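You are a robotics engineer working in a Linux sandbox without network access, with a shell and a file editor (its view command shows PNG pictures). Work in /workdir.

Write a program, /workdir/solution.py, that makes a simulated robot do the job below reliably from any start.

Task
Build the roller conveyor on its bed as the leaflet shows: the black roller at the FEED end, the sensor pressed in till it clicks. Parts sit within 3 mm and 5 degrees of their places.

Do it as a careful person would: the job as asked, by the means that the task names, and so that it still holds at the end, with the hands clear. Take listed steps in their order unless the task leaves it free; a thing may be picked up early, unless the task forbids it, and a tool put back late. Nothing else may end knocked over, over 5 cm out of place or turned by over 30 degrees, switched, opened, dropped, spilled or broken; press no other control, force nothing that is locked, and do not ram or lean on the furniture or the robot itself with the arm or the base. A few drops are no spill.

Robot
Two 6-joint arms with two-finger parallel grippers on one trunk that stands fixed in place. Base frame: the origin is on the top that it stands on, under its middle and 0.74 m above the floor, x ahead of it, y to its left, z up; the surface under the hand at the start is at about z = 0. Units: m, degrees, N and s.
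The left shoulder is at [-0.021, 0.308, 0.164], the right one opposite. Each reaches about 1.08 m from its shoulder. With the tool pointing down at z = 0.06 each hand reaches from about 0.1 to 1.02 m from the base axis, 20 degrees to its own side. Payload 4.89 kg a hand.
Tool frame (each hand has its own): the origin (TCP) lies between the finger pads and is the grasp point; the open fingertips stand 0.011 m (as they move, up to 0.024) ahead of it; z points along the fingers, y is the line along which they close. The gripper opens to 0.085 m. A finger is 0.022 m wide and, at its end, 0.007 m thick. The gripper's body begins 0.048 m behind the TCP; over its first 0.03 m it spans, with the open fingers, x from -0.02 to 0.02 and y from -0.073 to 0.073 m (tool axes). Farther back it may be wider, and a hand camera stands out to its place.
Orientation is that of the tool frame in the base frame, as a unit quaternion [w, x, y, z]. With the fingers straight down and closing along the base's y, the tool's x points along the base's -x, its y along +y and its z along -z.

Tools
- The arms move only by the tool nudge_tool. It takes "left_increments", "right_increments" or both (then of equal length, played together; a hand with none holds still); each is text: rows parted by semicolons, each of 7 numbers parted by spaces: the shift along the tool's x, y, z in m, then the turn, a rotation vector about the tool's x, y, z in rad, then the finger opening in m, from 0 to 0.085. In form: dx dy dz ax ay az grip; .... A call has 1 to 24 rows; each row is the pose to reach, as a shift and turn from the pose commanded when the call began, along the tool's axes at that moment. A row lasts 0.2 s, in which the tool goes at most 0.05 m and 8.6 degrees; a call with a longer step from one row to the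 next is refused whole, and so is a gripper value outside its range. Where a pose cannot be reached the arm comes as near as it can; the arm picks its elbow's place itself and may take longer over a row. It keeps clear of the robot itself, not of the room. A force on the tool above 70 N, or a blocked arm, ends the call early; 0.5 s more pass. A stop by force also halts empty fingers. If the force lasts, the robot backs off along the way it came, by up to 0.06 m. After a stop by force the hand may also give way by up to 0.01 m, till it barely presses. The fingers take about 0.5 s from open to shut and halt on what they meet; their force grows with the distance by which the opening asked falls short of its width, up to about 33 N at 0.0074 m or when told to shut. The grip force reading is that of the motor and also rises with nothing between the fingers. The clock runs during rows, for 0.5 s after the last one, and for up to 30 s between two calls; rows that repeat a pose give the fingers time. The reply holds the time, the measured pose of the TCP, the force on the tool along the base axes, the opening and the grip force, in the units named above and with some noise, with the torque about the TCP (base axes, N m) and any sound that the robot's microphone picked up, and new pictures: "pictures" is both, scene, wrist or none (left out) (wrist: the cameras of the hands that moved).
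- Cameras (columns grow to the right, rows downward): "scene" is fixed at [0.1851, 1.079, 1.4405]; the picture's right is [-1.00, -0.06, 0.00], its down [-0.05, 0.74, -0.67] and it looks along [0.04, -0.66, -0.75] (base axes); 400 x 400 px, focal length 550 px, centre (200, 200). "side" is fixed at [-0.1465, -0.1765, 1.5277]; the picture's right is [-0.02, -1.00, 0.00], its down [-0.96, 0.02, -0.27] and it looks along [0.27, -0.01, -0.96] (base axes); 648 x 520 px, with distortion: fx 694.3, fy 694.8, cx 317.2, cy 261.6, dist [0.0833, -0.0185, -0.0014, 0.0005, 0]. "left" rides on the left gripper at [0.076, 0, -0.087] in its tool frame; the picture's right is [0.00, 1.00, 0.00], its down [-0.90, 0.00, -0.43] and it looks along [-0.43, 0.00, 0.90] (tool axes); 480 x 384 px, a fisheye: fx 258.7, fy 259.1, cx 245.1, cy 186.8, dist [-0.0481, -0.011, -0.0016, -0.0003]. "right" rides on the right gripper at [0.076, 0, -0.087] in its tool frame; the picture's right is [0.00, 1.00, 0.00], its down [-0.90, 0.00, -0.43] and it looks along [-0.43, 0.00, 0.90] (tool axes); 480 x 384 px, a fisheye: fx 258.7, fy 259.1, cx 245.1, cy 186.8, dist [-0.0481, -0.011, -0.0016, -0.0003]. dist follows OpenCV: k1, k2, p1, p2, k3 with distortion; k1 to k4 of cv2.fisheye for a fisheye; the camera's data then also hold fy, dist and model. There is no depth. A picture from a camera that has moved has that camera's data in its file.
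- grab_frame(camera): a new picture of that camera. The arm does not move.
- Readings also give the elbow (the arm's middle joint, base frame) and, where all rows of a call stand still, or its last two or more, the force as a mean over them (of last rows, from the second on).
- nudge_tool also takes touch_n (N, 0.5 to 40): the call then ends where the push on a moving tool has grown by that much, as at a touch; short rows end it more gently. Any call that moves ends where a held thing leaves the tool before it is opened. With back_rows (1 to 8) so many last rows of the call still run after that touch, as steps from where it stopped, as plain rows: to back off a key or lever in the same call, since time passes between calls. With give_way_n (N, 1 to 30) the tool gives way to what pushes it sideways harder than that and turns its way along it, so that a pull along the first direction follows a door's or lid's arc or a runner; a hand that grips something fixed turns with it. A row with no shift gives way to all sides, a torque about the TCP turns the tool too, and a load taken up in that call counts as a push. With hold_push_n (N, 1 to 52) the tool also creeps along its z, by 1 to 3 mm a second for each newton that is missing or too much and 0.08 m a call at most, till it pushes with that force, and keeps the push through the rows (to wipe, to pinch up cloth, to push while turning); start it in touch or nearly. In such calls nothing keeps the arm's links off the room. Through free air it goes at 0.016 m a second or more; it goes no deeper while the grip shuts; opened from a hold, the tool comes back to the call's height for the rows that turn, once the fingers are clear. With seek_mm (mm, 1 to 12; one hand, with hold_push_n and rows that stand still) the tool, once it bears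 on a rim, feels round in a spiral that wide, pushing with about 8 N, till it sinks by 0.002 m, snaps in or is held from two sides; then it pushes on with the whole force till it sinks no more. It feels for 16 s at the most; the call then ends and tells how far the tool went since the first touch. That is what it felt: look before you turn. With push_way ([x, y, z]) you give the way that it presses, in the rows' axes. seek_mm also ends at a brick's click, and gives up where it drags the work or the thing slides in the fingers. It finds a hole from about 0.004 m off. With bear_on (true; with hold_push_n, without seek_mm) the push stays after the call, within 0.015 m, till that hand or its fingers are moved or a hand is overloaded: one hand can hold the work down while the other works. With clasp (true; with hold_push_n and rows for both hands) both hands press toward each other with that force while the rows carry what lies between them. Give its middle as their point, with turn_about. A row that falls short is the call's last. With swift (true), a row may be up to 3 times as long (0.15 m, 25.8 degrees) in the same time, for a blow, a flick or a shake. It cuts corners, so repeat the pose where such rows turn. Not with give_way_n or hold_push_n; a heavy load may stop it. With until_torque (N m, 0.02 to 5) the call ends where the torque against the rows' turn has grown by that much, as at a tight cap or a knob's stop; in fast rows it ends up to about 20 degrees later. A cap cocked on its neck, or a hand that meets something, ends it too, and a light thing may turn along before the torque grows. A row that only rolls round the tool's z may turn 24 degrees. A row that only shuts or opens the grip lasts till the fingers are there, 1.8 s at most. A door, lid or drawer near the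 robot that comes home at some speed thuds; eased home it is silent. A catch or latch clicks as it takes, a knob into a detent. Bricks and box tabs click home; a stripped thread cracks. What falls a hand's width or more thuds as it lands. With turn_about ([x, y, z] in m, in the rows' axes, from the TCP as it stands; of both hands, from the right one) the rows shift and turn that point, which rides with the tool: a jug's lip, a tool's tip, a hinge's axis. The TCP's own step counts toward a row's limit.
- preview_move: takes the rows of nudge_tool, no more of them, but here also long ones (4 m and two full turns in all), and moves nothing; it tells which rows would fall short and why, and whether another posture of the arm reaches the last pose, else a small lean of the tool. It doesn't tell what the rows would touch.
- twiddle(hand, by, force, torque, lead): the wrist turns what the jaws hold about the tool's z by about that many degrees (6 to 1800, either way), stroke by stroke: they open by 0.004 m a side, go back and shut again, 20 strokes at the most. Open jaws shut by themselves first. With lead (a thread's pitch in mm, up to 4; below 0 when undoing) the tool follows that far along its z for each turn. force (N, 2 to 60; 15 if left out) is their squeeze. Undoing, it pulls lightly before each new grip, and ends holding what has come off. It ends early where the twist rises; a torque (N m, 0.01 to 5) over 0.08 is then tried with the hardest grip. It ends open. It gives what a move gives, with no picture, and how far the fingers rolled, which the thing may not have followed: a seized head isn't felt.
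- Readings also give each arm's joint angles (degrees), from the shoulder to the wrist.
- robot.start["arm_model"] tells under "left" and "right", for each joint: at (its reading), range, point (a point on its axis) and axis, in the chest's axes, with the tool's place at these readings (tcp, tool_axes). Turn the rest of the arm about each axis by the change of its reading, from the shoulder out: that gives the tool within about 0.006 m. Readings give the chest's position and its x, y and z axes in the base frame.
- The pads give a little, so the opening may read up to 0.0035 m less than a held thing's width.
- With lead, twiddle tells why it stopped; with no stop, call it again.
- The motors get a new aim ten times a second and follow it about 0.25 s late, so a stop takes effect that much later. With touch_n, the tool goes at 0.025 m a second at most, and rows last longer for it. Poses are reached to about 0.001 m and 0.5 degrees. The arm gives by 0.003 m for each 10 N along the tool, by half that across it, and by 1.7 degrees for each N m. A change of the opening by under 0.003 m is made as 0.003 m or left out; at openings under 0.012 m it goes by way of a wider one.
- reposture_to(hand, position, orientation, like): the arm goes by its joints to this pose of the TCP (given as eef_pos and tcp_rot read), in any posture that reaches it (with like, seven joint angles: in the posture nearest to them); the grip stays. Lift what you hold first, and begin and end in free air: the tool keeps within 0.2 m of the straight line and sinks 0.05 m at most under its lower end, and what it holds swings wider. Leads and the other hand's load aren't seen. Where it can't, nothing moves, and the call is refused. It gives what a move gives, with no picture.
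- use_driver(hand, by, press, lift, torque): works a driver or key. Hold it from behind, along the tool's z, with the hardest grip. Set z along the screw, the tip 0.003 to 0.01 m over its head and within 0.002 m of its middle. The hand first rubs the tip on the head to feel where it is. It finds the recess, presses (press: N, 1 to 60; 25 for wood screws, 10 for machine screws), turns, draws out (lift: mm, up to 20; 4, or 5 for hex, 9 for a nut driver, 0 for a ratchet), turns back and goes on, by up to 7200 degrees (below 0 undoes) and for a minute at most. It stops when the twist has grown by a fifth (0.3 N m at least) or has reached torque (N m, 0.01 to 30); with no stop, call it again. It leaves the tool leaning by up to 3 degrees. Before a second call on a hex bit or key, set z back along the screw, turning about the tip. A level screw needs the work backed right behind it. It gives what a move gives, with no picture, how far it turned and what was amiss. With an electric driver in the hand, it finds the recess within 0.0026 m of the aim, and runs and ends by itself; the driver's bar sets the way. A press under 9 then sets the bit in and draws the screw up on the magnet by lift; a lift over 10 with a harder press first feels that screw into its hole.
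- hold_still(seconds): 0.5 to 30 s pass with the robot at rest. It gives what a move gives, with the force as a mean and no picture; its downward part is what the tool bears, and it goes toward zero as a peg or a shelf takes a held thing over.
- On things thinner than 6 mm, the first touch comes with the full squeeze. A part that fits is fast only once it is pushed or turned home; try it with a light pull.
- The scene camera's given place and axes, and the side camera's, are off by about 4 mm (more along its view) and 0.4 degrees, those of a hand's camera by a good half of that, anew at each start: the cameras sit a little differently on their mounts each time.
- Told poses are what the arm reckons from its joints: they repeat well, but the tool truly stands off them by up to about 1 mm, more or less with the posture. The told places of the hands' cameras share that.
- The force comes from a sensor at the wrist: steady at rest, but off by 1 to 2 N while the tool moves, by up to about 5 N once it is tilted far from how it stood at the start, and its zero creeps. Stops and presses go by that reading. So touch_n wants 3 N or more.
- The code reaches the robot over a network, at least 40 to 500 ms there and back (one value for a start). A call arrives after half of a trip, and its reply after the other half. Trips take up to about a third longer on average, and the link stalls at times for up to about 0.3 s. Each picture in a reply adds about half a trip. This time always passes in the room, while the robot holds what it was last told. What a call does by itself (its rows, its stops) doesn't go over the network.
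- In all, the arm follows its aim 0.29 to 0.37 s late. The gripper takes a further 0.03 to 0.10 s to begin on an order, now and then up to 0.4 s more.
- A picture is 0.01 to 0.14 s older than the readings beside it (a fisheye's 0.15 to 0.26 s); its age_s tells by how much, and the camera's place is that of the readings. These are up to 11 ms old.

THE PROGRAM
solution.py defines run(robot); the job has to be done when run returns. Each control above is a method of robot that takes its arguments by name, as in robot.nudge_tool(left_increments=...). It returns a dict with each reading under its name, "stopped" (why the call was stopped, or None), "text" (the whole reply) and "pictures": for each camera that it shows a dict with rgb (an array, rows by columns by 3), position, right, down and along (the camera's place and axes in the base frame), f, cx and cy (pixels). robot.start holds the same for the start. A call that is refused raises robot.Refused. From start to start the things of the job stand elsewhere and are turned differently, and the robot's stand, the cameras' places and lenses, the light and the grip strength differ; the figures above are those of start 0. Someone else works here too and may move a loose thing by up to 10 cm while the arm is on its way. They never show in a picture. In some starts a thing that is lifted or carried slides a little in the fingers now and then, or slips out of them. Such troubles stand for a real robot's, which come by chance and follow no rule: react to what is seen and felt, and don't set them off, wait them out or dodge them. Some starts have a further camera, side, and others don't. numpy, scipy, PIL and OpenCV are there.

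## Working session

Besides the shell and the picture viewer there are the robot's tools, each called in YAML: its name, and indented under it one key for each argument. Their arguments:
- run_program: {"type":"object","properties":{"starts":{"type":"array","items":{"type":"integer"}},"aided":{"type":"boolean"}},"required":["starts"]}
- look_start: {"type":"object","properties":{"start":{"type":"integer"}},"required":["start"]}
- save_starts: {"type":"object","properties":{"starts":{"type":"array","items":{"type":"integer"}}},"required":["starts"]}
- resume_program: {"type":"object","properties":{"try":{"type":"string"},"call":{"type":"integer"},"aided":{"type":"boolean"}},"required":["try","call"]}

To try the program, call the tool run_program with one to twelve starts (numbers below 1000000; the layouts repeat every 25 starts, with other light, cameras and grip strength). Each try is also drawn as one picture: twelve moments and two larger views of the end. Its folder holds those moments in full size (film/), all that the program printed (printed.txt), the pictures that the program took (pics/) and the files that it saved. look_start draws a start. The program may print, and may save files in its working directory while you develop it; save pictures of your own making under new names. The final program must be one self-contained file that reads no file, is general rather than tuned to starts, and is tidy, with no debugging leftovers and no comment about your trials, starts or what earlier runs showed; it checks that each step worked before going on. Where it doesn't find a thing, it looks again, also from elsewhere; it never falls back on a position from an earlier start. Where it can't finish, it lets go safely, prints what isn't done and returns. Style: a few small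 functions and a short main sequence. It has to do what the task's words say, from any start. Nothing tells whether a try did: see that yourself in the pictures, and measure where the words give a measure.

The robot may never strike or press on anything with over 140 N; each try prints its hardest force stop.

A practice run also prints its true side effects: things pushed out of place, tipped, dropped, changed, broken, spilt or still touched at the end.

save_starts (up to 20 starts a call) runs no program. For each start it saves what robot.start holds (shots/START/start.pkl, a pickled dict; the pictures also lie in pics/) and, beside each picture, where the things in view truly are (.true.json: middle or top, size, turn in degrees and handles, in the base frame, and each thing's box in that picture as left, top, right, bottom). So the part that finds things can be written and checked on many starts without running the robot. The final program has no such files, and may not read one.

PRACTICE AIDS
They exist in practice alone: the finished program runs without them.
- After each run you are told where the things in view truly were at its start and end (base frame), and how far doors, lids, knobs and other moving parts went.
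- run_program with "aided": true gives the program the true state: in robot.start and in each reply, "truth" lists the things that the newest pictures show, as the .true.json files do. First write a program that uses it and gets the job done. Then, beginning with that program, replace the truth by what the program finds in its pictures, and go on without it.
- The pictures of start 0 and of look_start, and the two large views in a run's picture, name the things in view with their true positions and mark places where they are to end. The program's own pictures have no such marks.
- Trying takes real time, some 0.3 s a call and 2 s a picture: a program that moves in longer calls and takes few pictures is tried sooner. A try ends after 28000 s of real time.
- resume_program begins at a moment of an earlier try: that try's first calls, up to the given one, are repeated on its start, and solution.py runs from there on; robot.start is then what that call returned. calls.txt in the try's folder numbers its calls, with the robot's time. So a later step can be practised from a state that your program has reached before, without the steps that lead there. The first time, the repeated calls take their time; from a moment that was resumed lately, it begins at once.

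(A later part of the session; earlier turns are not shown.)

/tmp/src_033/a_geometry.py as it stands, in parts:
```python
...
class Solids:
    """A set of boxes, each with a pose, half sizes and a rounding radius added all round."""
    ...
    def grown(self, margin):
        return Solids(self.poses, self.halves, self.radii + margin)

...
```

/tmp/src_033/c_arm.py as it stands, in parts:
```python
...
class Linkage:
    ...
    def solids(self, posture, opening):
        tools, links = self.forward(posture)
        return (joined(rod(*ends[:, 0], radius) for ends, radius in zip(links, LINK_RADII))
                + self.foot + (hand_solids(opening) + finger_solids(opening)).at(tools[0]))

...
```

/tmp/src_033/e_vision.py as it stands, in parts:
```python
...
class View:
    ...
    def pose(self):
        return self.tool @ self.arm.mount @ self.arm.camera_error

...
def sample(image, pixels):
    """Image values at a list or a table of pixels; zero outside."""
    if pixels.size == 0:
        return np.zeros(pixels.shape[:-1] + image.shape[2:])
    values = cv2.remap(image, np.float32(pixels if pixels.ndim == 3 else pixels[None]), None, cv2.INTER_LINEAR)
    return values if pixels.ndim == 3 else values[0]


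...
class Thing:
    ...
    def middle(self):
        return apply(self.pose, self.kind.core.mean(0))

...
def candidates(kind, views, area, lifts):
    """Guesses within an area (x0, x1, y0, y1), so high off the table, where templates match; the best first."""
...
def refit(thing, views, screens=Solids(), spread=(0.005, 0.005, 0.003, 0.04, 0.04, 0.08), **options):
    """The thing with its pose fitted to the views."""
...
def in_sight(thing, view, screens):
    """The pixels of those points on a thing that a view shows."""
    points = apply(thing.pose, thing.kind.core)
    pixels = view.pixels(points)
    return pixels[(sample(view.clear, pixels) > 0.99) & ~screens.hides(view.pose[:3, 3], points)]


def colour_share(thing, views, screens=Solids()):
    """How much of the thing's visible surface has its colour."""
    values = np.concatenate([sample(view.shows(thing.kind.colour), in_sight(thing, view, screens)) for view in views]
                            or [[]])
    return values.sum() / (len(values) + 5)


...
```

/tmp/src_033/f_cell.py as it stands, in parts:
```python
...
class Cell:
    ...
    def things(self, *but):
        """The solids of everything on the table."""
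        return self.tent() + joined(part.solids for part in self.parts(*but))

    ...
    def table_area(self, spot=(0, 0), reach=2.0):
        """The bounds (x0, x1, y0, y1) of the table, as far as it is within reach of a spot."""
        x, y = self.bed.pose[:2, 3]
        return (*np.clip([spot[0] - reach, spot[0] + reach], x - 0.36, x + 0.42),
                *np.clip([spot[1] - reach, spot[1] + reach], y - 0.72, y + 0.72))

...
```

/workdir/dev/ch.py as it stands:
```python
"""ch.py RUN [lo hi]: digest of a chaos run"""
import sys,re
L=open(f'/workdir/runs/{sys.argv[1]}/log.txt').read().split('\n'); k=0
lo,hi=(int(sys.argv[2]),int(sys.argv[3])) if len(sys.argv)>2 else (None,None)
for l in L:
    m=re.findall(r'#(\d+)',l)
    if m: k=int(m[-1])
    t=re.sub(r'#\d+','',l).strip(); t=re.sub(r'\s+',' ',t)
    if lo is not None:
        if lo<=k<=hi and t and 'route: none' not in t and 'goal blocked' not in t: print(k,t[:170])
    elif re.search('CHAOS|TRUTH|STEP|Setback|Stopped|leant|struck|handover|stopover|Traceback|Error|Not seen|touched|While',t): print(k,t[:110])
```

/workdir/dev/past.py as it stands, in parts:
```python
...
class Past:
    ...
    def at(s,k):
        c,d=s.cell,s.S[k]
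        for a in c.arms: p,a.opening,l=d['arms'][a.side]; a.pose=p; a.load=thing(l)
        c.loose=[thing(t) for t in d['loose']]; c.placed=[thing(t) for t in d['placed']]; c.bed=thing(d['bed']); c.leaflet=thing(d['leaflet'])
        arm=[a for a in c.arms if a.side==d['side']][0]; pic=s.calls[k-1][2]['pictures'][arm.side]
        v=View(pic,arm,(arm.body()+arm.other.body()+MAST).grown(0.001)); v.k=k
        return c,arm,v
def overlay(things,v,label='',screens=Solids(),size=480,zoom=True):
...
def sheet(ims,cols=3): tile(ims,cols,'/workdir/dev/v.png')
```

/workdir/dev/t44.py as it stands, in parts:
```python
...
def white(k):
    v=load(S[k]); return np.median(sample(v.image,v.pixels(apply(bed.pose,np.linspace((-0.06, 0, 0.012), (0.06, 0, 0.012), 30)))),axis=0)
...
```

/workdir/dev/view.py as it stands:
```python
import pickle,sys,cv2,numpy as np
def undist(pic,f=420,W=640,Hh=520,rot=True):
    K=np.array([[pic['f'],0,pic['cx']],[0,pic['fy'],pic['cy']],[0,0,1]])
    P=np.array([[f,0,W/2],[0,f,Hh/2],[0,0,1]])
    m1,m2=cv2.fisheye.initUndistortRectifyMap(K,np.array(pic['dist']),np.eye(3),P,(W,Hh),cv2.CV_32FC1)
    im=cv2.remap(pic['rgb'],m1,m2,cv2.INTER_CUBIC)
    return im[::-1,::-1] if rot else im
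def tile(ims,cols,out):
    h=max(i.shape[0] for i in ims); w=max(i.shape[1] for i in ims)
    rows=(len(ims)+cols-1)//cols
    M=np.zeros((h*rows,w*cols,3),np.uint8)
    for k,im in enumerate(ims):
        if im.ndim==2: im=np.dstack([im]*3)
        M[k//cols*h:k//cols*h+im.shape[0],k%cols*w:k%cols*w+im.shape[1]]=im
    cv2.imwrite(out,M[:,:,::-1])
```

View /workdir/dev/v.png

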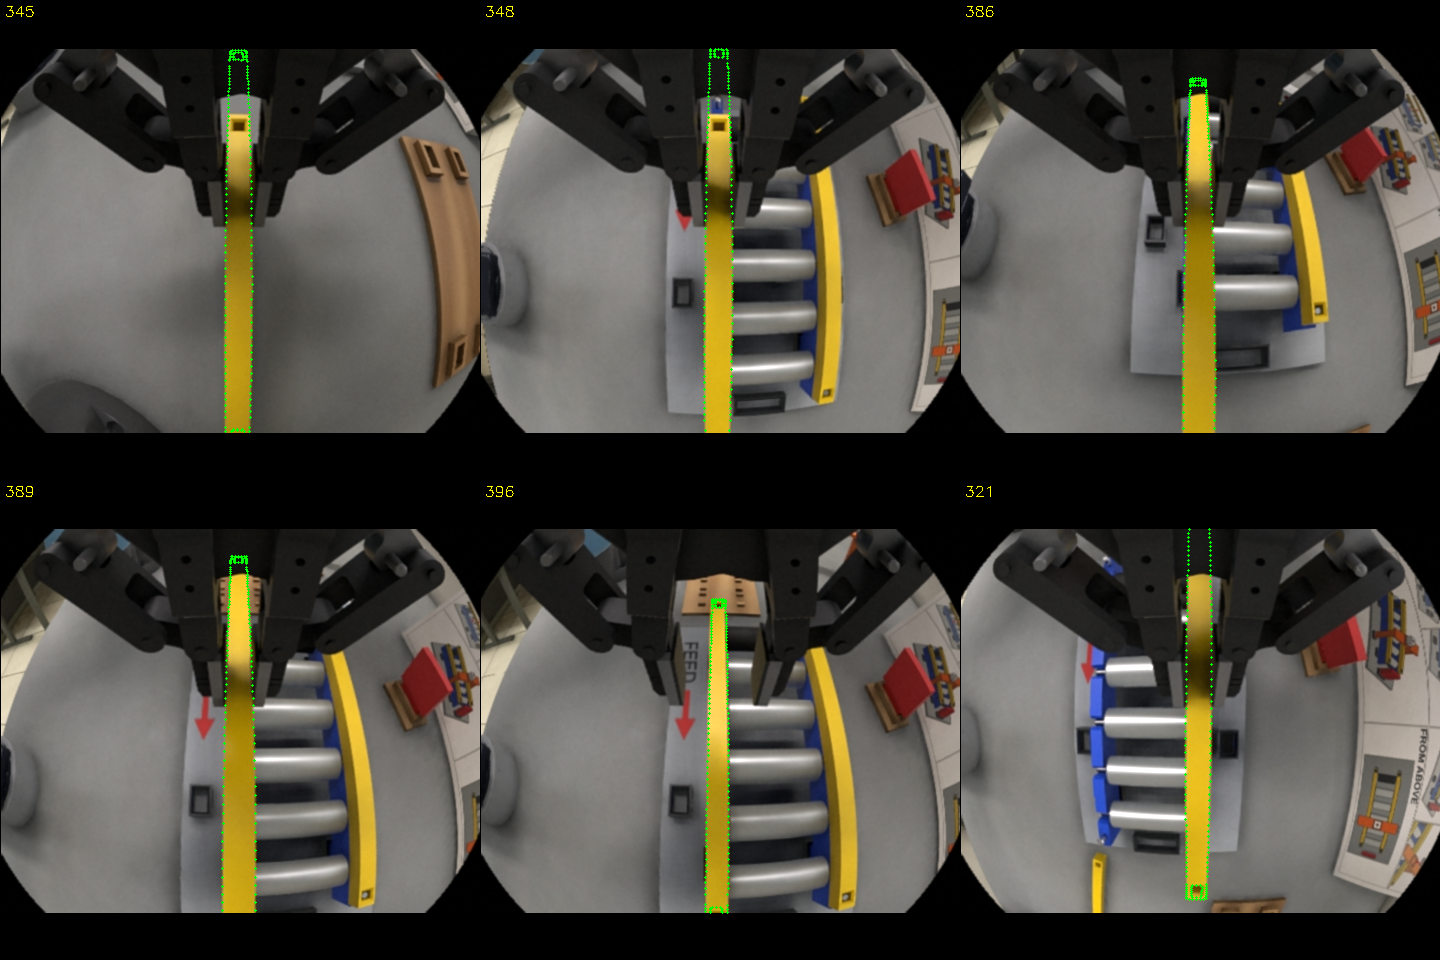

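run_program:
  starts: [509,510,513,516,517,521,504]

```text
start 509: the program ran to its end; ended at 1168 s after 598 calls; force stops 0; side effects: none; picture: runs/034_start509/film.png
truly, at the start (base frame, m): side frame middle [0.267, -0.466, 0.039], turned -85.0 degrees; guide rail middle [0.187, -0.499, 0.008], turned 92.0 degrees; side frame middle [0.321, -0.461, 0.039], turned -85.0 degrees; guide rail middle [-0.002, -0.221, 0.008], turned -110.0 degrees; drive roller middle [0.252, 0.194, 0.018], turned -89.0 degrees; roller middle [0.252, 0.154, 0.018], turned -89.0 degrees; roller middle [0.253, 0.114, 0.018], turned -89.0 degrees; roller middle [0.035, 0.203, 0.012], turned 132.0 degrees; roller middle [0.251, 0.274, 0.018], turned -89.0 degrees; roller middle [0.251, 0.234, 0.018], turned -89.0 degrees; sensor arch middle [0.491, 0.235, 0.058], turned 95.0 degrees; end stop middle [0.41, -0.005, 0.044], turned 0.0 degrees; counting sensor middle [0.39, 0.085, 0.012], turned -145.0 degrees; leaflet middle [0.571, -0.076, 0.133], turned -87.0 degrees; slotted block middle [0.41, -0.005, 0.009], turned 0.0 degrees; arch stand middle [0.36, 0.265, 0.009], turned 0.0 degrees
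truly, at the end (base frame, m): side frame middle [0.3, -0.1, 0.043], turned -90.0 degrees; guide rail middle [0.3, -0.099, 0.07], turned -90.0 degrees; side frame middle [0.22, -0.1, 0.043], turned 90.0 degrees; guide rail middle [-0.002, -0.221, 0.008], turned -110.0 degrees; drive roller middle [0.26, 0.001, 0.051], turned -90.0 degrees; roller middle [0.26, -0.159, 0.051], turned -90.0 degrees; roller middle [0.261, -0.079, 0.051], turned -89.0 degrees; roller middle [0.26, -0.199, 0.051], turned 90.0 degrees; roller middle [0.26, -0.04, 0.051], turned -89.0 degrees; roller middle [0.26, -0.119, 0.051], turned -90.0 degrees; sensor arch middle [0.491, 0.235, 0.058], turned 95.0 degrees; end stop middle [0.41, -0.005, 0.044], turned 0.0 degrees; counting sensor middle [0.39, 0.085, 0.012], turned -145.0 degrees; arch stand middle [0.36, 0.265, 0.009], turned 0.0 degrees
MB 407 cpu 65 setbacks 2 ['STEP GIVEN UP guide rail 596'] Stopped: dev budget. Not done: guide rail, end stop, sensor arch, sensor, the sensor's click.

start 510: the program ran to its end; ended at 832 s after 448 calls; force stops 0; side effects: none; picture: runs/034_start510/film.png
truly, at the start (base frame, m): side frame middle [0.362, -0.308, 0.039], turned -100.0 degrees; guide rail middle [0.139, -0.196, 0.008], turned 111.0 degrees; side frame middle [0.415, -0.317, 0.039], turned -100.0 degrees; guide rail middle [0.295, -0.281, 0.008], turned -89.0 degrees; drive roller middle [0.269, 0.389, 0.018], turned -96.0 degrees; roller middle [0.264, 0.35, 0.018], turned -96.0 degrees; roller middle [0.406, 0.272, 0.012], turned -88.0 degrees; roller middle [0.373, 0.568, 0.012], turned 19.0 degrees; roller middle [0.278, 0.469, 0.018], turned -96.0 degrees; roller middle [0.273, 0.429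, 0.018], turned -96.0 degrees; sensor arch middle [0.456, 0.516, 0.058], turned -125.0 degrees; end stop middle [0.438, 0.181, 0.044], turned -2.0 degrees; counting sensor middle [0.533, 0.282, 0.012], turned 86.0 degrees; leaflet middle [0.617, 0.013, 0.133], turned -95.0 degrees; frame rack middle [0.389, -0.312, 0.009], turned -100.0 degrees; conveyor bed middle [0.31, 0.05, 0.012], turned -90.0 degrees
truly, at the end (base frame, m): side frame middle [0.27, 0.05, 0.043], turned -90.0 degrees; guide rail middle [0.35, 0.051, 0.07], turned 90.0 degrees; side frame middle [0.35, 0.05, 0.043], turned -90.0 degrees; guide rail middle [0.27, 0.051, 0.07], turned -90.0 degrees; drive roller middle [0.309, 0.15, 0.051], turned 90.0 degrees; roller middle [0.31, 0.071, 0.051], turned 90.0 degrees; roller middle [0.311, -0.009, 0.051], turned -90.0 degrees; roller middle [0.311, -0.05, 0.051], turned 90.0 degrees; roller middle [0.311, 0.11, 0.051], turned -90.0 degrees; roller middle [0.31, 0.031, 0.051], turned -90.0 degrees; sensor arch middle [0.31, 0.01, 0.07], turned -90.0 degrees; end stop middle [0.31, -0.096, 0.048], turned 90.0 degrees; counting sensor middle [0.31, 0.01, 0.135], turned -90.0 degrees; arch stand middle [0.41, 0.415, 0.009], turned 0.0 degrees; frame rack middle [0.389, -0.312, 0.009], turned -100.0 degrees
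MB 401 cpu 48 setbacks 0 [] The conveyor is built and the sensor has clicked.

start 513: the program ran to its end; ended at 871 s after 526 calls; force stops 0; side effects: none; picture: runs/034_start513/film.png
truly, at the start (base frame, m): side frame middle [0.413, -0.363, 0.039], turned -103.0 degrees; guide rail middle [0.293, -0.386, 0.008], turned 81.0 degrees; side frame middle [0.466, -0.375, 0.039], turned -103.0 degrees; guide rail middle [0.162, -0.249, 0.008], turned 89.0 degrees; drive roller middle [0.228, 0.255, 0.018], turned -74.0 degrees; roller middle [0.239, 0.216, 0.018], turned -74.0 degrees; roller middle [0.25, 0.178, 0.018], turned -74.0 degrees; roller middle [0.418, 0.49, 0.012], turned 56.0 degrees; roller middle [0.206, 0.332, 0.018], turned -74.0 degrees; roller middle [0.217, 0.293, 0.018], turned -74.0 degrees; sensor arch middle [0.563, 0.278, 0.058], turned 15.0 degrees; end stop middle [0.452, 0.091, 0.044], turned 30.0 degrees; counting sensor middle [0.444, 0.179, 0.012], turned -95.0 degrees; leaflet middle [0.635, -0.086, 0.133], turned -89.0 degrees; frame rack middle [0.44, -0.369, 0.009], turned -103.0 degrees; slotted block middle [0.452, 0.091, 0.009], turned 30.0 degrees
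truly, at the end (base frame, m): side frame middle [0.35, -0.049, 0.043], turned -90.0 degrees; guide rail middle [0.27, -0.051, 0.07], turned 90.0 degrees; side frame middle [0.27, -0.05, 0.043], turned -90.0 degrees; guide rail middle [0.351, -0.049, 0.07], turned 90.0 degrees; drive roller middle [0.31, 0.05, 0.051], turned -89.0 degrees; roller middle [0.31, -0.11, 0.051], turned -89.0 degrees; roller middle [0.31, 0.01, 0.051], turned -89.0 degrees; roller middle [0.31, -0.15, 0.051], turned 91.0 degrees; roller middle [0.31, -0.07, 0.051], turned -89.0 degrees; roller middle [0.31, -0.03, 0.051], turned -89.0 degrees; sensor arch middle [0.311, -0.09, 0.07], turned 90.0 degrees; end stop middle [0.31, -0.195, 0.048], turned 90.0 degrees; counting sensor middle [0.311, -0.09, 0.135], turned 90.0 degrees; frame rack middle [0.44, -0.369, 0.009], turned -103.0 degrees; arch stand middle [0.41, 0.315, 0.009], turned 0.0 degrees
MB 412 cpu 63 setbacks 4 [] The conveyor is built and the sensor has clicked.

start 516: the program ran to its end; ended at 902 s after 462 calls; force stops 0; side effects: none; picture: runs/034_start516/film.png
truly, at the start (base frame, m): side frame middle [0.417, -0.317, 0.039], turned -68.0 degrees; guide rail middle [0.064, -0.196, 0.008], turned 65.0 degrees; side frame middle [0.467, -0.297, 0.039], turned -68.0 degrees; guide rail middle [0.26, -0.299, 0.008], turned -76.0 degrees; drive roller middle [0.217, 0.392, 0.018], turned -107.0 degrees; roller middle [0.205, 0.354, 0.018], turned -107.0 degrees; roller middle [0.169, 0.245, 0.012], turned -108.0 degrees; roller middle [0.262, 0.546, 0.016], turned -16.0 degrees; roller middle [0.24, 0.468, 0.018], turned -107.0 degrees; roller middle [0.229, 0.43, 0.018], turned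 -107.0 degrees; sensor arch middle [0.386, 0.561, 0.062], turned -24.0 degrees; end stop middle [0.455, 0.116, 0.044], turned -16.0 degrees; counting sensor middle [0.446, 0.212, 0.012], turned -172.0 degrees; leaflet middle [0.603, 0.114, 0.133], turned -91.0 degrees; frame rack middle [0.442, -0.307, 0.009], turned -68.0 degrees; slotted block middle [0.455, 0.116, 0.009], turned -16.0 degrees
truly, at the end (base frame, m): side frame middle [0.27, 0.05, 0.043], turned 90.0 degrees; guide rail middle [0.35, 0.051, 0.07], turned 90.0 degrees; side frame middle [0.35, 0.05, 0.043], turned 90.0 degrees; guide rail middle [0.27, 0.05, 0.07], turned -90.0 degrees; drive roller middle [0.311, 0.15, 0.051], turned 90.0 degrees; roller middle [0.311, 0.03, 0.051], turned 90.0 degrees; roller middle [0.31, -0.049, 0.051], turned -90.0 degrees; roller middle [0.31, -0.009, 0.051], turned -90.0 degrees; roller middle [0.311, 0.071, 0.051], turned -90.0 degrees; roller middle [0.31, 0.111, 0.051], turned -90.0 degrees; sensor arch middle [0.31, 0.01, 0.07], turned -90.0 degrees; end stop middle [0.31, -0.096, 0.048], turned -90.0 degrees; counting sensor middle [0.31, 0.01, 0.135], turned -90.0 degrees; arch stand middle [0.4, 0.454, 0.009], turned 2.0 degrees; frame rack middle [0.442, -0.307, 0.009], turned -68.0 degrees
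MB 398 cpu 62 setbacks 1 [] The conveyor is built and the sensor has clicked.

start 517: the program ran to its end; ended at 758 s after 423 calls; force stops 0; side effects: none; picture: runs/034_start517/film.png
truly, at the start (base frame, m): side frame middle [0.39, -0.297, 0.039], turned -79.0 degrees; guide rail middle [0.151, -0.238, 0.008], turned 137.0 degrees; side frame middle [0.442, -0.287, 0.039], turned -79.0 degrees; guide rail middle [0.292, -0.283, 0.008], turned -100.0 degrees; drive roller middle [0.233, 0.387, 0.018], turned -89.0 degrees; roller middle [0.234, 0.347, 0.018], turned -89.0 degrees; roller middle [0.234, 0.307, 0.018], turned -89.0 degrees; roller middle [0.323, 0.561, 0.012], turned -45.0 degrees; roller middle [0.232, 0.467, 0.018], turned -89.0 degrees; roller middle [0.232, 0.427, 0.018], turned -89.0 degrees; sensor arch middle [0.584, 0.365, 0.058], turned 82.0 degrees; end stop middle [0.445, 0.13, 0.044], turned 2.0 degrees; counting sensor middle [0.471, 0.274, 0.012], turned 134.0 degrees; leaflet middle [0.604, 0.024, 0.133], turned -91.0 degrees; frame rack middle [0.416, -0.292, 0.009], turned -79.0 degrees; slotted block middle [0.445, 0.13, 0.009], turned 2.0 degrees
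truly, at the end (base frame, m): side frame middle [0.27, 0.05, 0.043], turned 90.0 degrees; guide rail middle [0.351, 0.051, 0.07], turned 90.0 degrees; side frame middle [0.35, 0.05, 0.043], turned 90.0 degrees; guide rail middle [0.271, 0.05, 0.07], turned -90.0 degrees; drive roller middle [0.31, 0.151, 0.051], turned 90.0 degrees; roller middle [0.31, 0.031, 0.051], turned 90.0 degrees; roller middle [0.31, 0.071, 0.051], turned -90.0 degrees; roller middle [0.31, -0.05, 0.051], turned -90.0 degrees; roller middle [0.31, 0.11, 0.051], turned -90.0 degrees; roller middle [0.311, -0.009, 0.051], turned 90.0 degrees; sensor arch middle [0.31, 0.01, 0.07], turned 90.0 degrees; end stop middle [0.31, -0.096, 0.048], turned 90.0 degrees; counting sensor middle [0.31, 0.01, 0.135], turned -90.0 degrees; arch stand middle [0.41, 0.415, 0.009], turned 0.0 degrees; frame rack middle [0.416, -0.292, 0.009], turned -79.0 degrees
MB 393 cpu 53 setbacks 0 [] The conveyor is built and the sensor has clicked.

start 521: the program ran to its end; ended at 1050 s after 522 calls; force stops 0; side effects: none; picture: runs/034_start521/film.png
truly, at the start (base frame, m): side frame middle [0.354, -0.267, 0.039], turned -90.0 degrees; guide rail middle [-0.018, -0.178, 0.008], turned -63.0 degrees; side frame middle [0.408, -0.267, 0.039], turned -90.0 degrees; guide rail middle [0.094, -0.213, 0.008], turned 81.0 degrees; drive roller middle [0.216, 0.357, 0.018], turned -92.0 degrees; roller middle [0.215, 0.317, 0.018], turned -92.0 degrees; roller middle [0.214, 0.277, 0.018], turned -92.0 degrees; roller middle [0.073, 0.558, 0.012], turned -133.0 degrees; roller middle [0.219, 0.437, 0.018], turned -92.0 degrees; roller middle [0.218, 0.397, 0.018], turned -92.0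 degrees; sensor arch middle [0.427, 0.365, 0.058], turned -28.0 degrees; end stop middle [0.413, 0.119, 0.044], turned -10.0 degrees; counting sensor middle [0.409, 0.213, 0.012], turned 47.0 degrees; leaflet middle [0.559, 0.004, 0.133], turned -89.0 degrees; frame rack middle [0.381, -0.267, 0.009], turned -90.0 degrees; slotted block middle [0.413, 0.119, 0.009], turned -10.0 degrees
truly, at the end (base frame, m): side frame middle [0.22, 0.05, 0.043], turned -90.0 degrees; guide rail middle [0.3, 0.051, 0.07], turned -90.0 degrees; side frame middle [0.3, 0.05, 0.043], turned -90.0 degrees; guide rail middle [0.22, 0.05, 0.07], turned 90.0 degrees; drive roller middle [0.259, 0.15, 0.051], turned 90.0 degrees; roller middle [0.26, 0.071, 0.051], turned -90.0 degrees; roller middle [0.261, 0.111, 0.051], turned -90.0 degrees; roller middle [0.26, -0.049, 0.051], turned -90.0 degrees; roller middle [0.26, 0.031, 0.051], turned -90.0 degrees; roller middle [0.26, -0.01, 0.051], turned 90.0 degrees; sensor arch middle [0.26, 0.01, 0.07], turned -90.0 degrees; end stop middle [0.26, -0.096, 0.048], turned -90.0 degrees; counting sensor middle [0.26, 0.01, 0.135], turned -90.0 degrees; arch stand middle [0.404, 0.414, 0.009], turned 21.0 degrees; frame rack middle [0.381, -0.267, 0.009], turned -90.0 degrees
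MB 409 cpu 70 setbacks 0 [] The conveyor is built and the sensor has clicked.

start 504: the program ran to its end; ended at 971 s after 517 calls; force stops 0; side effects: none; picture: runs/034_start504/film.png
truly, at the start (base frame, m): side frame middle [0.412, -0.309, 0.039], turned -90.0 degrees; guide rail middle [0.093, -0.141, 0.008], turned 81.0 degrees; side frame middle [0.466, -0.309, 0.039], turned -90.0 degrees; guide rail middle [0.289, -0.377, 0.008], turned 72.0 degrees; drive roller middle [0.198, 0.322, 0.018], turned -84.0 degrees; roller middle [0.201, 0.283, 0.018], turned -84.0 degrees; roller middle [0.205, 0.243, 0.018], turned -84.0 degrees; roller middle [0.261, 0.59, 0.012], turned 69.0 degrees; roller middle [0.19, 0.402, 0.018], turned -84.0 degrees; roller middle [0.194, 0.362, 0.018], turned -84.0 degrees; sensor arch middle [0.427, 0.415, 0.062], turned 106.0 degrees; end stop middle [0.461, 0.028, 0.044], turned -8.0 degrees; counting sensor middle [0.451, 0.177, 0.012], turned 25.0 degrees; leaflet middle [0.602, -0.008, 0.133], turned -90.0 degrees; arch stand middle [0.369, 0.345, 0.009], turned 33.0 degrees; slotted block middle [0.461, 0.028, 0.009], turned -8.0 degrees
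truly, at the end (base frame, m): side frame middle [0.35, 0.0, 0.043], turned 90.0 degrees; guide rail middle [0.35, 0.001, 0.07], turned 90.0 degrees; side frame middle [0.27, 0.0, 0.043], turned 90.0 degrees; guide rail middle [0.27, 0.001, 0.07], turned 90.0 degrees; drive roller middle [0.311, 0.101, 0.051], turned -90.0 degrees; roller middle [0.31, -0.059, 0.051], turned -90.0 degrees; roller middle [0.311, 0.061, 0.051], turned -90.0 degrees; roller middle [0.31, -0.099, 0.051], turned -90.0 degrees; roller middle [0.311, -0.019, 0.051], turned 90.0 degrees; roller middle [0.31, 0.02, 0.051], turned -90.0 degrees; sensor arch middle [0.31, -0.04, 0.07], turned 90.0 degrees; end stop middle [0.31, -0.146, 0.048], turned -90.0 degrees; counting sensor middle [0.31, -0.04, 0.135], turned 90.0 degrees; frame rack middle [0.439, -0.309, 0.009], turned -90.0 degrees; arch stand middle [0.369, 0.345, 0.009], turned 33.0 degrees
MB 404 cpu 110 setbacks 2 [] The conveyor is built and the sensor has clicked.
```

```bash
cd /workdir/dev; python ch.py 034_start509 0 60 | head -3 | cut -c1-900;  head -c 1500 ../runs/034_start509/log.txt | grep -o "('guide rail[^)]*)"; python ch.py 034_start509 330 600 | cut -c1-150 | head -70; grep -c "route: none" ../runs/034_start509/log.txt
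```

```text
56 [('side frame', [0.267, -0.466, 0.042], 0.85), ('side frame', [0.321, -0.461, 0.042], 0.79), ('guide rail', [0.187, -0.499, 0.01], 0.86), ('guide rail', [-0.003, -0.22, 0
56 side frame
('guide rail', [0.187, -0.499, 0.01], 0.86)
('guide rail', [-0.003, -0.22, 0.009], 0.77)
331 hover [0.0, 0.5, -0.1, 0.0, 0.5, 0.3] support 0.63
331 confirm silver roller support 0.53 share 0.51
331 grip 0.0241 [-0.0, -0.3, 0.4, -0.1, 0.1, -0.0] [-0.5 0.6 0.6]
336 in hand [-0.1, 0.2, -0.8, -0.0, 2.6, 0.1] support 0.51 evidence 42 views 1
339 in hand [-0.0, 0.1, -0.3, -0.0, -0.3, -0.1] support 0.71 evidence 84 views 1
339 bed [-0.0, -0.0, 0.1, -0.0, 0.0, 0.0] 0.80
339 lowered [-0.2 0. 2.3] [-0.5 0.1 -0.6]
346 bed [-0.2, 0.0, 0.1, -0.0, 0.0, 0.0] 0.79
346 placed silver roller [-0.5, 0.0, 0.2, 0.0, -0.1, -0.2] 0.6 support 0.83
346 STEP DONE silver roller calls 91 drops 0
346 guide rail
346 preview: right hand would fall short: row 24 (row 24: the arm would meet the robot's body; short by 0.004 m and 0.0 degrees; no clear posture reac
355 look guide rail [ 0.187 -0.499 0.01 ] 0.19 2 [([0.187, -0.499, 0.008], 0.68)]
355 lookalikes [0.1, 7.8, 8.4, 97.2, 1.2, 1.0] 0.68 0.69 True
361 look guide rail [-0.003 -0.22 0.009] 0.19 2 []
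367 look guide rail [-0.003 -0.22 0.009] 0.3 2 []
367 Setback: no guide rail can be taken to its seat.
374 look guide rail [ 0.188 -0.5 0.008] 0.19 2 [([0.188, -0.5, 0.01], 0.83)]
374 lookalikes [0.1, 0.8, -1.6, -0.7, 0.6, 0.3] 0.83 0.88 True
374 right lean 15 0.034 0.034 0.3 [-0.086 0. 0.03 ]
378 hover [0.1, -0.0, 0.0, 0.0, 0.0, 0.1] support 0.77
378 confirm guide rail support 0.51 share 0.91
378 grip 0.0119 [-0.0, -0.8, 0.8, -0.4, -0.2, 0.0] [-0.3 0.6 0.2]
383 in hand [0.8, 0.4, -3.4, 0.0, -0.1, -0.1] support 0.98 evidence 299 views 1
387 in hand [0.0, -0.0, -0.2, -0.0, 0.1, 0.0] support 0.99 evidence 290 views 1
387 bed [-0.0, -0.4, -0.1, -0.0, -0.0, -0.1] 0.85
387 lowered [-0.3 0.8 2.3] [-0.6 0.4 0.5]
394 bed [0.0, -0.4, -0.0, 0.0, -0.0, 0.1] 0.83
394 placed guide rail [-0.4, -0.1, 0.5, -0.0, 0.2, -0.0] 0.9 support 0.75
394 STEP DONE guide rail calls 48 drops 0
394 guide rail
400 look guide rail [ 0.223 -0.226 0.008] 0.26 2 []
408 look guide rail [0.294 0.039 0.008] 0.3 2 [([0.017, -0.165, 0.006], 0.96)]
416 look guide rail [ 0.017 -0.165 0.006] 0.19 2 []
422 look guide rail [ 0.072 -0.163 0.008] 0.24 2 []
428 look guide rail [ 0.466 -0.154 0.008] 0.23 2 []
434 look guide rail [ 0.278 -0.368 0.008] 0.24 2 []
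442 look guide rail [0.059 0.032 0.008] 0.23 2 []
442 look guide rail [0.497 0.1 0.008] 0.26 0 []
442 look guide rail [ 0. -0.375 0.008] 0.22 0 []
450 look guide rail [ 0.555 -0.468 0.008] 0.22 2 []
458 look guide rail [0.274 0.323 0.008] 0.21 2 []
464 look guide rail [0.039 0.251 0.008] 0.26 2 []
470 look guide rail [0.486 0.308 0.008] 0.29 2 []
478 look guide rail [ 0.264 -0.696 0.008] 0.29 2 []
484 look guide rail [ 0.043 -0.594 0.008] 0.24 2 []
490 look guide rail [ 0.524 -0.589 0.008] 0.25 2 []
498 look guide rail [0.311 0.521 0.008] 0.28 2 []
504 look guide rail [0.04 0.549 0.008] 0.29 2 []
510 look guide rail [0.464 0.549 0.008] 0.3 2 []
510 Setback: no guide rail can be taken to its seat.
518 look guide rail [ 0.222 -0.137 0.008] 0.3 2 [([-0.002, -0.217, 0.01], 0.83)]
524 look guide rail [-0.002 -0.217 0.01 ] 0.19 2 []
532 look guide rail [0.238 0.11 0.008] 0.28 2 []
540 look guide rail [ 0.048 -0.213 0.008] 0.29 2 []
546 look guide rail [ 0.482 -0.176 0.008] 0.29 2 []
552 look guide rail [ 0.225 -0.387 0.008] 0.2 2 []
558 look guide rail [ 0.076 -0.005 0.008] 0.25 2 []
558 look guide rail [0.562 0.001 0.008] 0.21 0 []
558 look guide rail [ 0.031 -0.423 0.008] 0.26 0 []
566 look guide rail [ 0.481 -0.446 0.008] 0.22 2 []
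574 look guide rail [0.235 0.262 0.008] 0.26 2 []
580 look guide rail [0.087 0.295 0.008] 0.24 2 []
586 look guide rail [0.548 0.302 0.008] 0.24 2 []
594 look guide rail [ 0.286 -0.637 0.008] 0.21 2 []
594 STEP GIVEN UP guide rail 596
594 Stopped: dev budget. Not done: guide rail, end stop, sensor arch, sensor, the sensor's click.
0
```

look_start:
  start: 509

```text
time_s: 0.0
left_eef_pos: [0.5441, 0.1376, 0.3215]
left_tcp_rot: [0.0, -0.001, 1.0, 0.0]
left_ft_force: [0.0, 0.0, 0.0]
left_wrist_torque: [0.0, 0.0, 0.0]
left_grip_width: 0.0851
left_finger_force: 0.0
left_joint angles: [16.4, 7.1, 0.0, 86.1, 93.3, 90.0, 16.5]
left_elbow: [0.109, 0.3981, 0.586]
right_eef_pos: [0.5436, -0.4691, 0.3296]
right_tcp_rot: [0.001, 0.0, 1.0, 0.001]
right_ft_force: [0.0, 0.0, 0.0]
right_wrist_torque: [0.0, 0.0, 0.0]
right_grip_width: 0.0851
right_finger_force: 0.1
right_joint angles: [-21.9, -3.3, 0.0, 95.8, 92.5, 89.9, -21.9]
right_elbow: [0.0399, -0.4041, 0.5881]
chest position: [-0.0, 0.0001, 0.1641]
chest axes: [[1.0, 0.0004, 0.0], [-0.0004, 1.0, 0.0], [0.0, 0.0, 1.0]]
pictures: runs/035_start509/pics/000_scene.png, runs/035_start509/pics/000_right.png, runs/035_start509/pics/000_left.png, runs/035_start509/pics/000_side.png
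```

```bash
cd /workdir/dev; cat > t65.py <<'EOF'
from past import *
P=Past('034_start509'); ims=[]
c=P.at(P.keys[17])[0]; rail=[t for t in c.loose if t.kind is RAIL and t.middle[0]<0.1][0]; print(rail.pose.round(3))
for k in 358,361,364,367,515,518:
    k=min(P.keys,key=lambda j:abs(j-k))
    c,a,v=P.at(k); print(k,a.side,v.pose[:3,3].round(2),len(in_sight(rail,v,Solids()))/len(RAIL.core))
    ims.append(overlay([rail],v,size=480,zoom=False))
sheet(ims)
EOF
python t65.py
```

```text
[[ 0.346 -0.106  0.932 -0.01 ]
 [ 0.938  0.037 -0.344 -0.218]
 [ 0.002  0.994  0.112  0.008]
 [ 0.     0.     0.     1.   ]]
358 right [-0.05 -0.22  0.29] 0.9440993788819876
361 right [-0.16 -0.22  0.24] 1.0
364 right [-0.   -0.18  0.4 ] 1.0
367 right [-0.21 -0.22  0.34] 1.0
515 right [ 0.18 -0.14  0.39] 0.0
518 right [0.08 0.01 0.34] 1.0
```

View /workdir/dev/v.png

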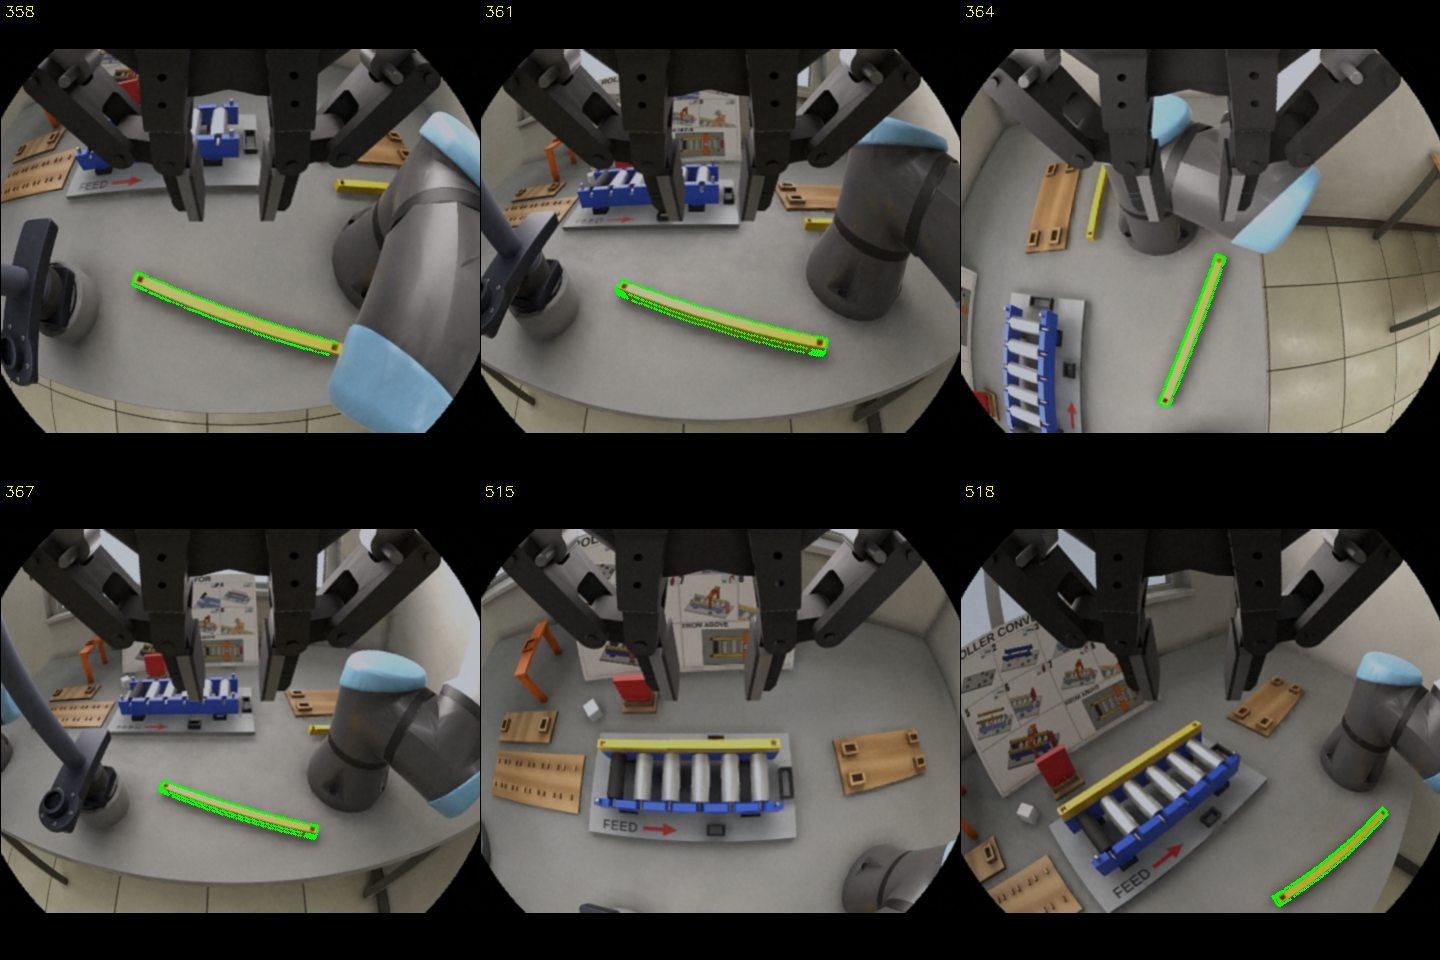

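View /workdir/runs/035_start509/pics/000_side.png

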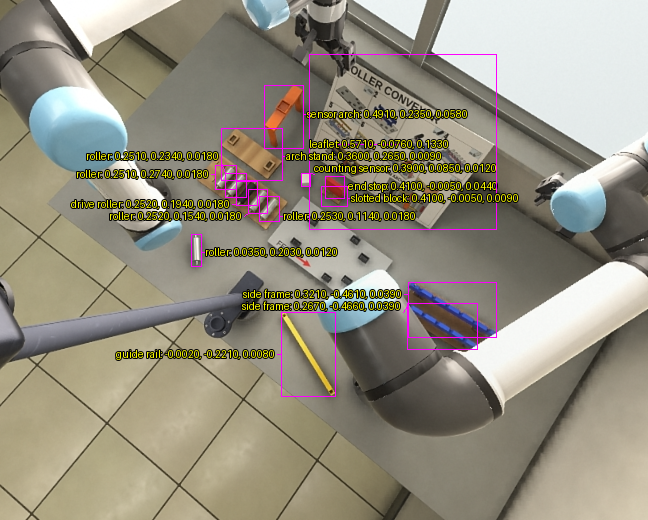

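```bash
cd /workdir/dev; export OMP_NUM_THREADS=1; cat > t66.py <<'EOF'
from past import *
P=Past('034_start509')
c=P.at(P.keys[17])[0]; rail=[t for t in c.loose if t.kind is RAIL and t.middle[0]<0.1][0]; other=[t for t in c.loose if t.kind is RAIL and t.middle[0]>0.1][0]
V={k:P.at(k)[2] for k in (358,361,364,367,518,352,355,371,374) if k in P.keys}
for k,v in V.items():
    r=refit(rail if k>355 and k not in(371,374) else other,[v]); px=in_sight(r,v,r.solids.grown(-0.002))
    im=v.image/v.arm.white; hsv=cv2.cvtColor(np.float32(im),cv2.COLOR_RGB2HSV)
    print(k,np.percentile(sample(hsv,px),(10,50,90),axis=0).round(2).T.tolist(),'share',round(colour_share(r,[v]),2),'bg',np.median(hsv[60:200,150:330],axis=(0,1)).round(2),v.arm.white.round())
for ks in (358,361),(364,367):
    vs=[V[k] for k in ks]
    for g in itertools.islice(candidates(RAIL,vs,c.table_area(rail.middle,0.26),[0]),3):
        f=refit(g,vs); print(ks,g.middle.round(3),round(g.support,2),round(f.support,2),round(colour_share(f,vs),2))
EOF
python t66.py
```

```text
358 [[47.41, 55.94, 60.37], [0.21, 0.45, 0.59], [0.71, 1.01, 1.09]] share 0.23 bg [41.55  0.06  0.8 ] [234. 232. 222.]
361 [[45.59, 46.53, 61.95], [0.25, 0.79, 0.9], [0.62, 0.67, 1.1]] share 0.53 bg [40.46  0.05  0.85] [234. 232. 222.]
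364 [[50.96, 57.56, 61.02], [0.33, 0.4, 0.47], [0.7, 1.01, 1.09]] share 0.11 bg [42.84  0.06  0.88] [234. 232. 222.]
367 [[45.28, 47.68, 61.35], [0.27, 0.73, 0.86], [0.63, 0.7, 1.1]] share 0.5 bg [40.49  0.05  0.84] [234. 232. 222.]
518 [[47.17, 49.11, 51.37], [0.53, 0.63, 0.78], [0.46, 0.91, 1.08]] share 0.93 bg [50.02  0.06  0.59] [234. 232. 222.]
352 [[52.03, 59.3, 61.06], [0.58, 0.65, 0.67], [1.04, 1.08, 1.1]] share 0.3 bg [39.15  0.11  0.77] [234. 232. 222.]
355 [[49.15, 50.67, 53.55], [0.6, 0.74, 0.8], [0.97, 1.05, 1.08]] share 0.97 bg [39.13  0.11  0.66] [234. 232. 222.]
371 [[49.35, 50.63, 52.47], [0.62, 0.66, 0.71], [0.97, 1.0, 1.05]] share 0.95 bg [35.71  0.09  0.38] [234. 232. 222.]
374 [[47.33, 49.49, 52.75], [0.67, 0.77, 0.91], [0.89, 1.04, 1.08]] share 0.98 bg [39.93  0.11  0.66] [234. 232. 222.]
(358, 361) [-0.009 -0.216  0.008] 0.42 0.33 0.23
(358, 361) [-0.008 -0.22   0.006] 0.37 0.56 0.43
(358, 361) [ 0.243 -0.447  0.006] 0.11 0.17 0.19
(364, 367) [-0.012 -0.222  0.008] 0.3 0.5 0.21
(364, 367) [-0.018 -0.24   0.008] 0.3 0.36 0.22
(364, 367) [ 0.18  -0.477  0.008] 0.29 0.29 0.31
```

```bash
cd /workdir/dev; export OMP_NUM_THREADS=1; cat > t67.py <<'EOF'
from past import *
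import glob,os,collections
D=collections.defaultdict(list); SH=collections.defaultdict(list)
for d in sorted(glob.glob('/workdir/runs/0[23]*_start*')):
    run=os.path.basename(d)
    if not os.path.exists(d+'/states.pkl') or int(run[:3]) not in (25,28,29,33,34): continue
    P=Past(run)
    for i,k in enumerate(P.keys[:-1]):
        if P.S[k]['caller']=='grip' and P.S[P.keys[i+1]]['caller']=='measure_load' and P.S[k]['loose']:
            c,a,v=P.at(k); part=c.loose[0]; sc=c.things(part)
            if part.kind.colour not in HUES or any(h.load for h in c.arms): continue
            for j in P.keys[i-2:i+1]:
                v=P.at(j)[2]; px=in_sight(part,v,sc+part.solids.grown(-0.002))
                if len(px)<20: continue
                hsv=cv2.cvtColor(np.float32(v.image/v.arm.white),cv2.COLOR_RGB2HSV)
                D[part.kind.colour].append(np.c_[sample(hsv,px.round()),sample(v.image,px.round())])
                SH[part.kind.colour].append((round(colour_share(part,[v],sc),2),run[-3:],j))
pickle.dump(dict(D),open('hues.pkl','wb'))
for col,L in D.items():
    A=np.concatenate(L); m=A[:,3:].max(1); mid=HUES[col][0]; h=(A[:,0]-mid+180)%360-180+mid; print(col,sorted(SH[col])[:8])
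    for lo,hi in (0,60),(60,150),(150,220),(220,235),(235,245),(245,251),(251,256):
        s=(m>=lo)&(m<hi)
        if s.sum()>20: print('  ',lo,s.sum(),'hue',np.percentile(h[s],(2,10,50,90,98)).round(),'sat',np.percentile(A[s,1],(2,10,50,90)).round(2))
EOF
python t67.py
```

```text
blue [(np.float32(0.85), '401', 61), (np.float32(0.86), '406', 61), (np.float32(0.88), '314', 58), (np.float32(0.88), '504', 61), (np.float32(0.88), 't16', 121), (np.float32(0.89), '315', 88), (np.float32(0.9), '323', 61), (np.float32(0.9), '403', 61)]
   0 477 hue [227. 229. 246. 360. 382.] sat [0.15 0.17 0.41 0.86]
   60 46379 hue [226. 227. 229. 235. 249.] sat [0.18 0.47 0.69 0.78]
   150 36571 hue [226. 227. 228. 231. 234.] sat [0.26 0.53 0.67 0.76]
   220 1581 hue [225. 226. 227. 230. 249.] sat [0.08 0.52 0.66 0.73]
   235 857 hue [224. 225. 226. 228. 242.] sat [0.07 0.57 0.65 0.72]
   245 436 hue [224. 224. 225. 228. 230.] sat [0.51 0.6  0.71 0.76]
   251 319 hue [224. 225. 225. 227. 228.] sat [0.61 0.65 0.71 0.73]
yellow [(np.float32(0.61), '402', 322), (np.float32(0.76), '220', 400), (np.float32(0.83), 't16', 575), (np.float32(0.91), '509', 378), (np.float32(0.92), '403', 288), (np.float32(0.92), '403', 318), (np.float32(0.95), 't16', 582), (np.float32(0.96), '205', 328)]
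   60 6349 hue [43. 45. 46. 47. 48.] sat [0.57 0.7  0.82 0.92]
   150 24395 hue [44. 45. 47. 48. 49.] sat [0.57 0.65 0.79 0.88]
   220 5188 hue [45. 46. 47. 49. 50.] sat [0.56 0.62 0.75 0.87]
   235 2716 hue [45. 46. 48. 51. 52.] sat [0.52 0.6  0.71 0.86]
   245 1585 hue [46. 47. 49. 53. 56.] sat [0.52 0.58 0.71 0.83]
   251 2540 hue [47. 48. 51. 56. 56.] sat [0.49 0.57 0.7  0.8 ]
red [(np.float32(0.78), '406', 335), (np.float32(0.8), '212', 347), (np.float32(0.83), '424', 407), (np.float32(0.87), '220', 434), (np.float32(0.88), '323', 331), (np.float32(0.88), '521', 424), (np.float32(0.89), '205', 400), (np.float32(0.89), '218', 351)]
   0 49 hue [ 0.  1.  3. 13. 19.] sat [0.32 0.38 0.73 0.83]
   60 40570 hue [ 0.  1.  3.  8. 10.] sat [0.55 0.62 0.72 0.78]
   150 19139 hue [-1.  0.  1.  3.  7.] sat [0.56 0.62 0.71 0.78]
   220 847 hue [-2. -0.  1.  1.  3.] sat [0.43 0.5  0.68 0.77]
   235 136 hue [-1. -0.  1.  1.  2.] sat [0.41 0.47 0.69 0.78]
   245 39 hue [-1. -0.  1.  1.  2.] sat [0.39 0.4  0.76 0.79]
   251 107 hue [-1. -1. -0.  1.  1.] sat [0.4  0.41 0.42 0.77]
orange [(np.float32(0.61), '220', 463), (np.float32(0.69), '204', 513), (np.float32(0.79), '220', 460), (np.float32(0.82), '510', 381), (np.float32(0.85), '204', 506), (np.float32(0.91), '211', 438), (np.float32(0.92), '220', 467), (np.float32(0.92), '510', 385)]
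   0 105 hue [10. 11. 17. 21. 22.] sat [0.49 0.62 0.91 0.99]
   60 14444 hue [15. 17. 19. 21. 22.] sat [0.55 0.64 0.76 0.93]
   150 24145 hue [17. 18. 20. 21. 22.] sat [0.58 0.65 0.74 0.82]
   220 4041 hue [18. 19. 21. 23. 24.] sat [0.54 0.61 0.73 0.8 ]
   235 2730 hue [19. 20. 21. 23. 24.] sat [0.47 0.58 0.72 0.8 ]
   245 1740 hue [19. 20. 21. 24. 26.] sat [0.54 0.58 0.69 0.77]
   251 2631 hue [19. 21. 24. 27. 33.] sat [0.55 0.6  0.7  0.79]
```

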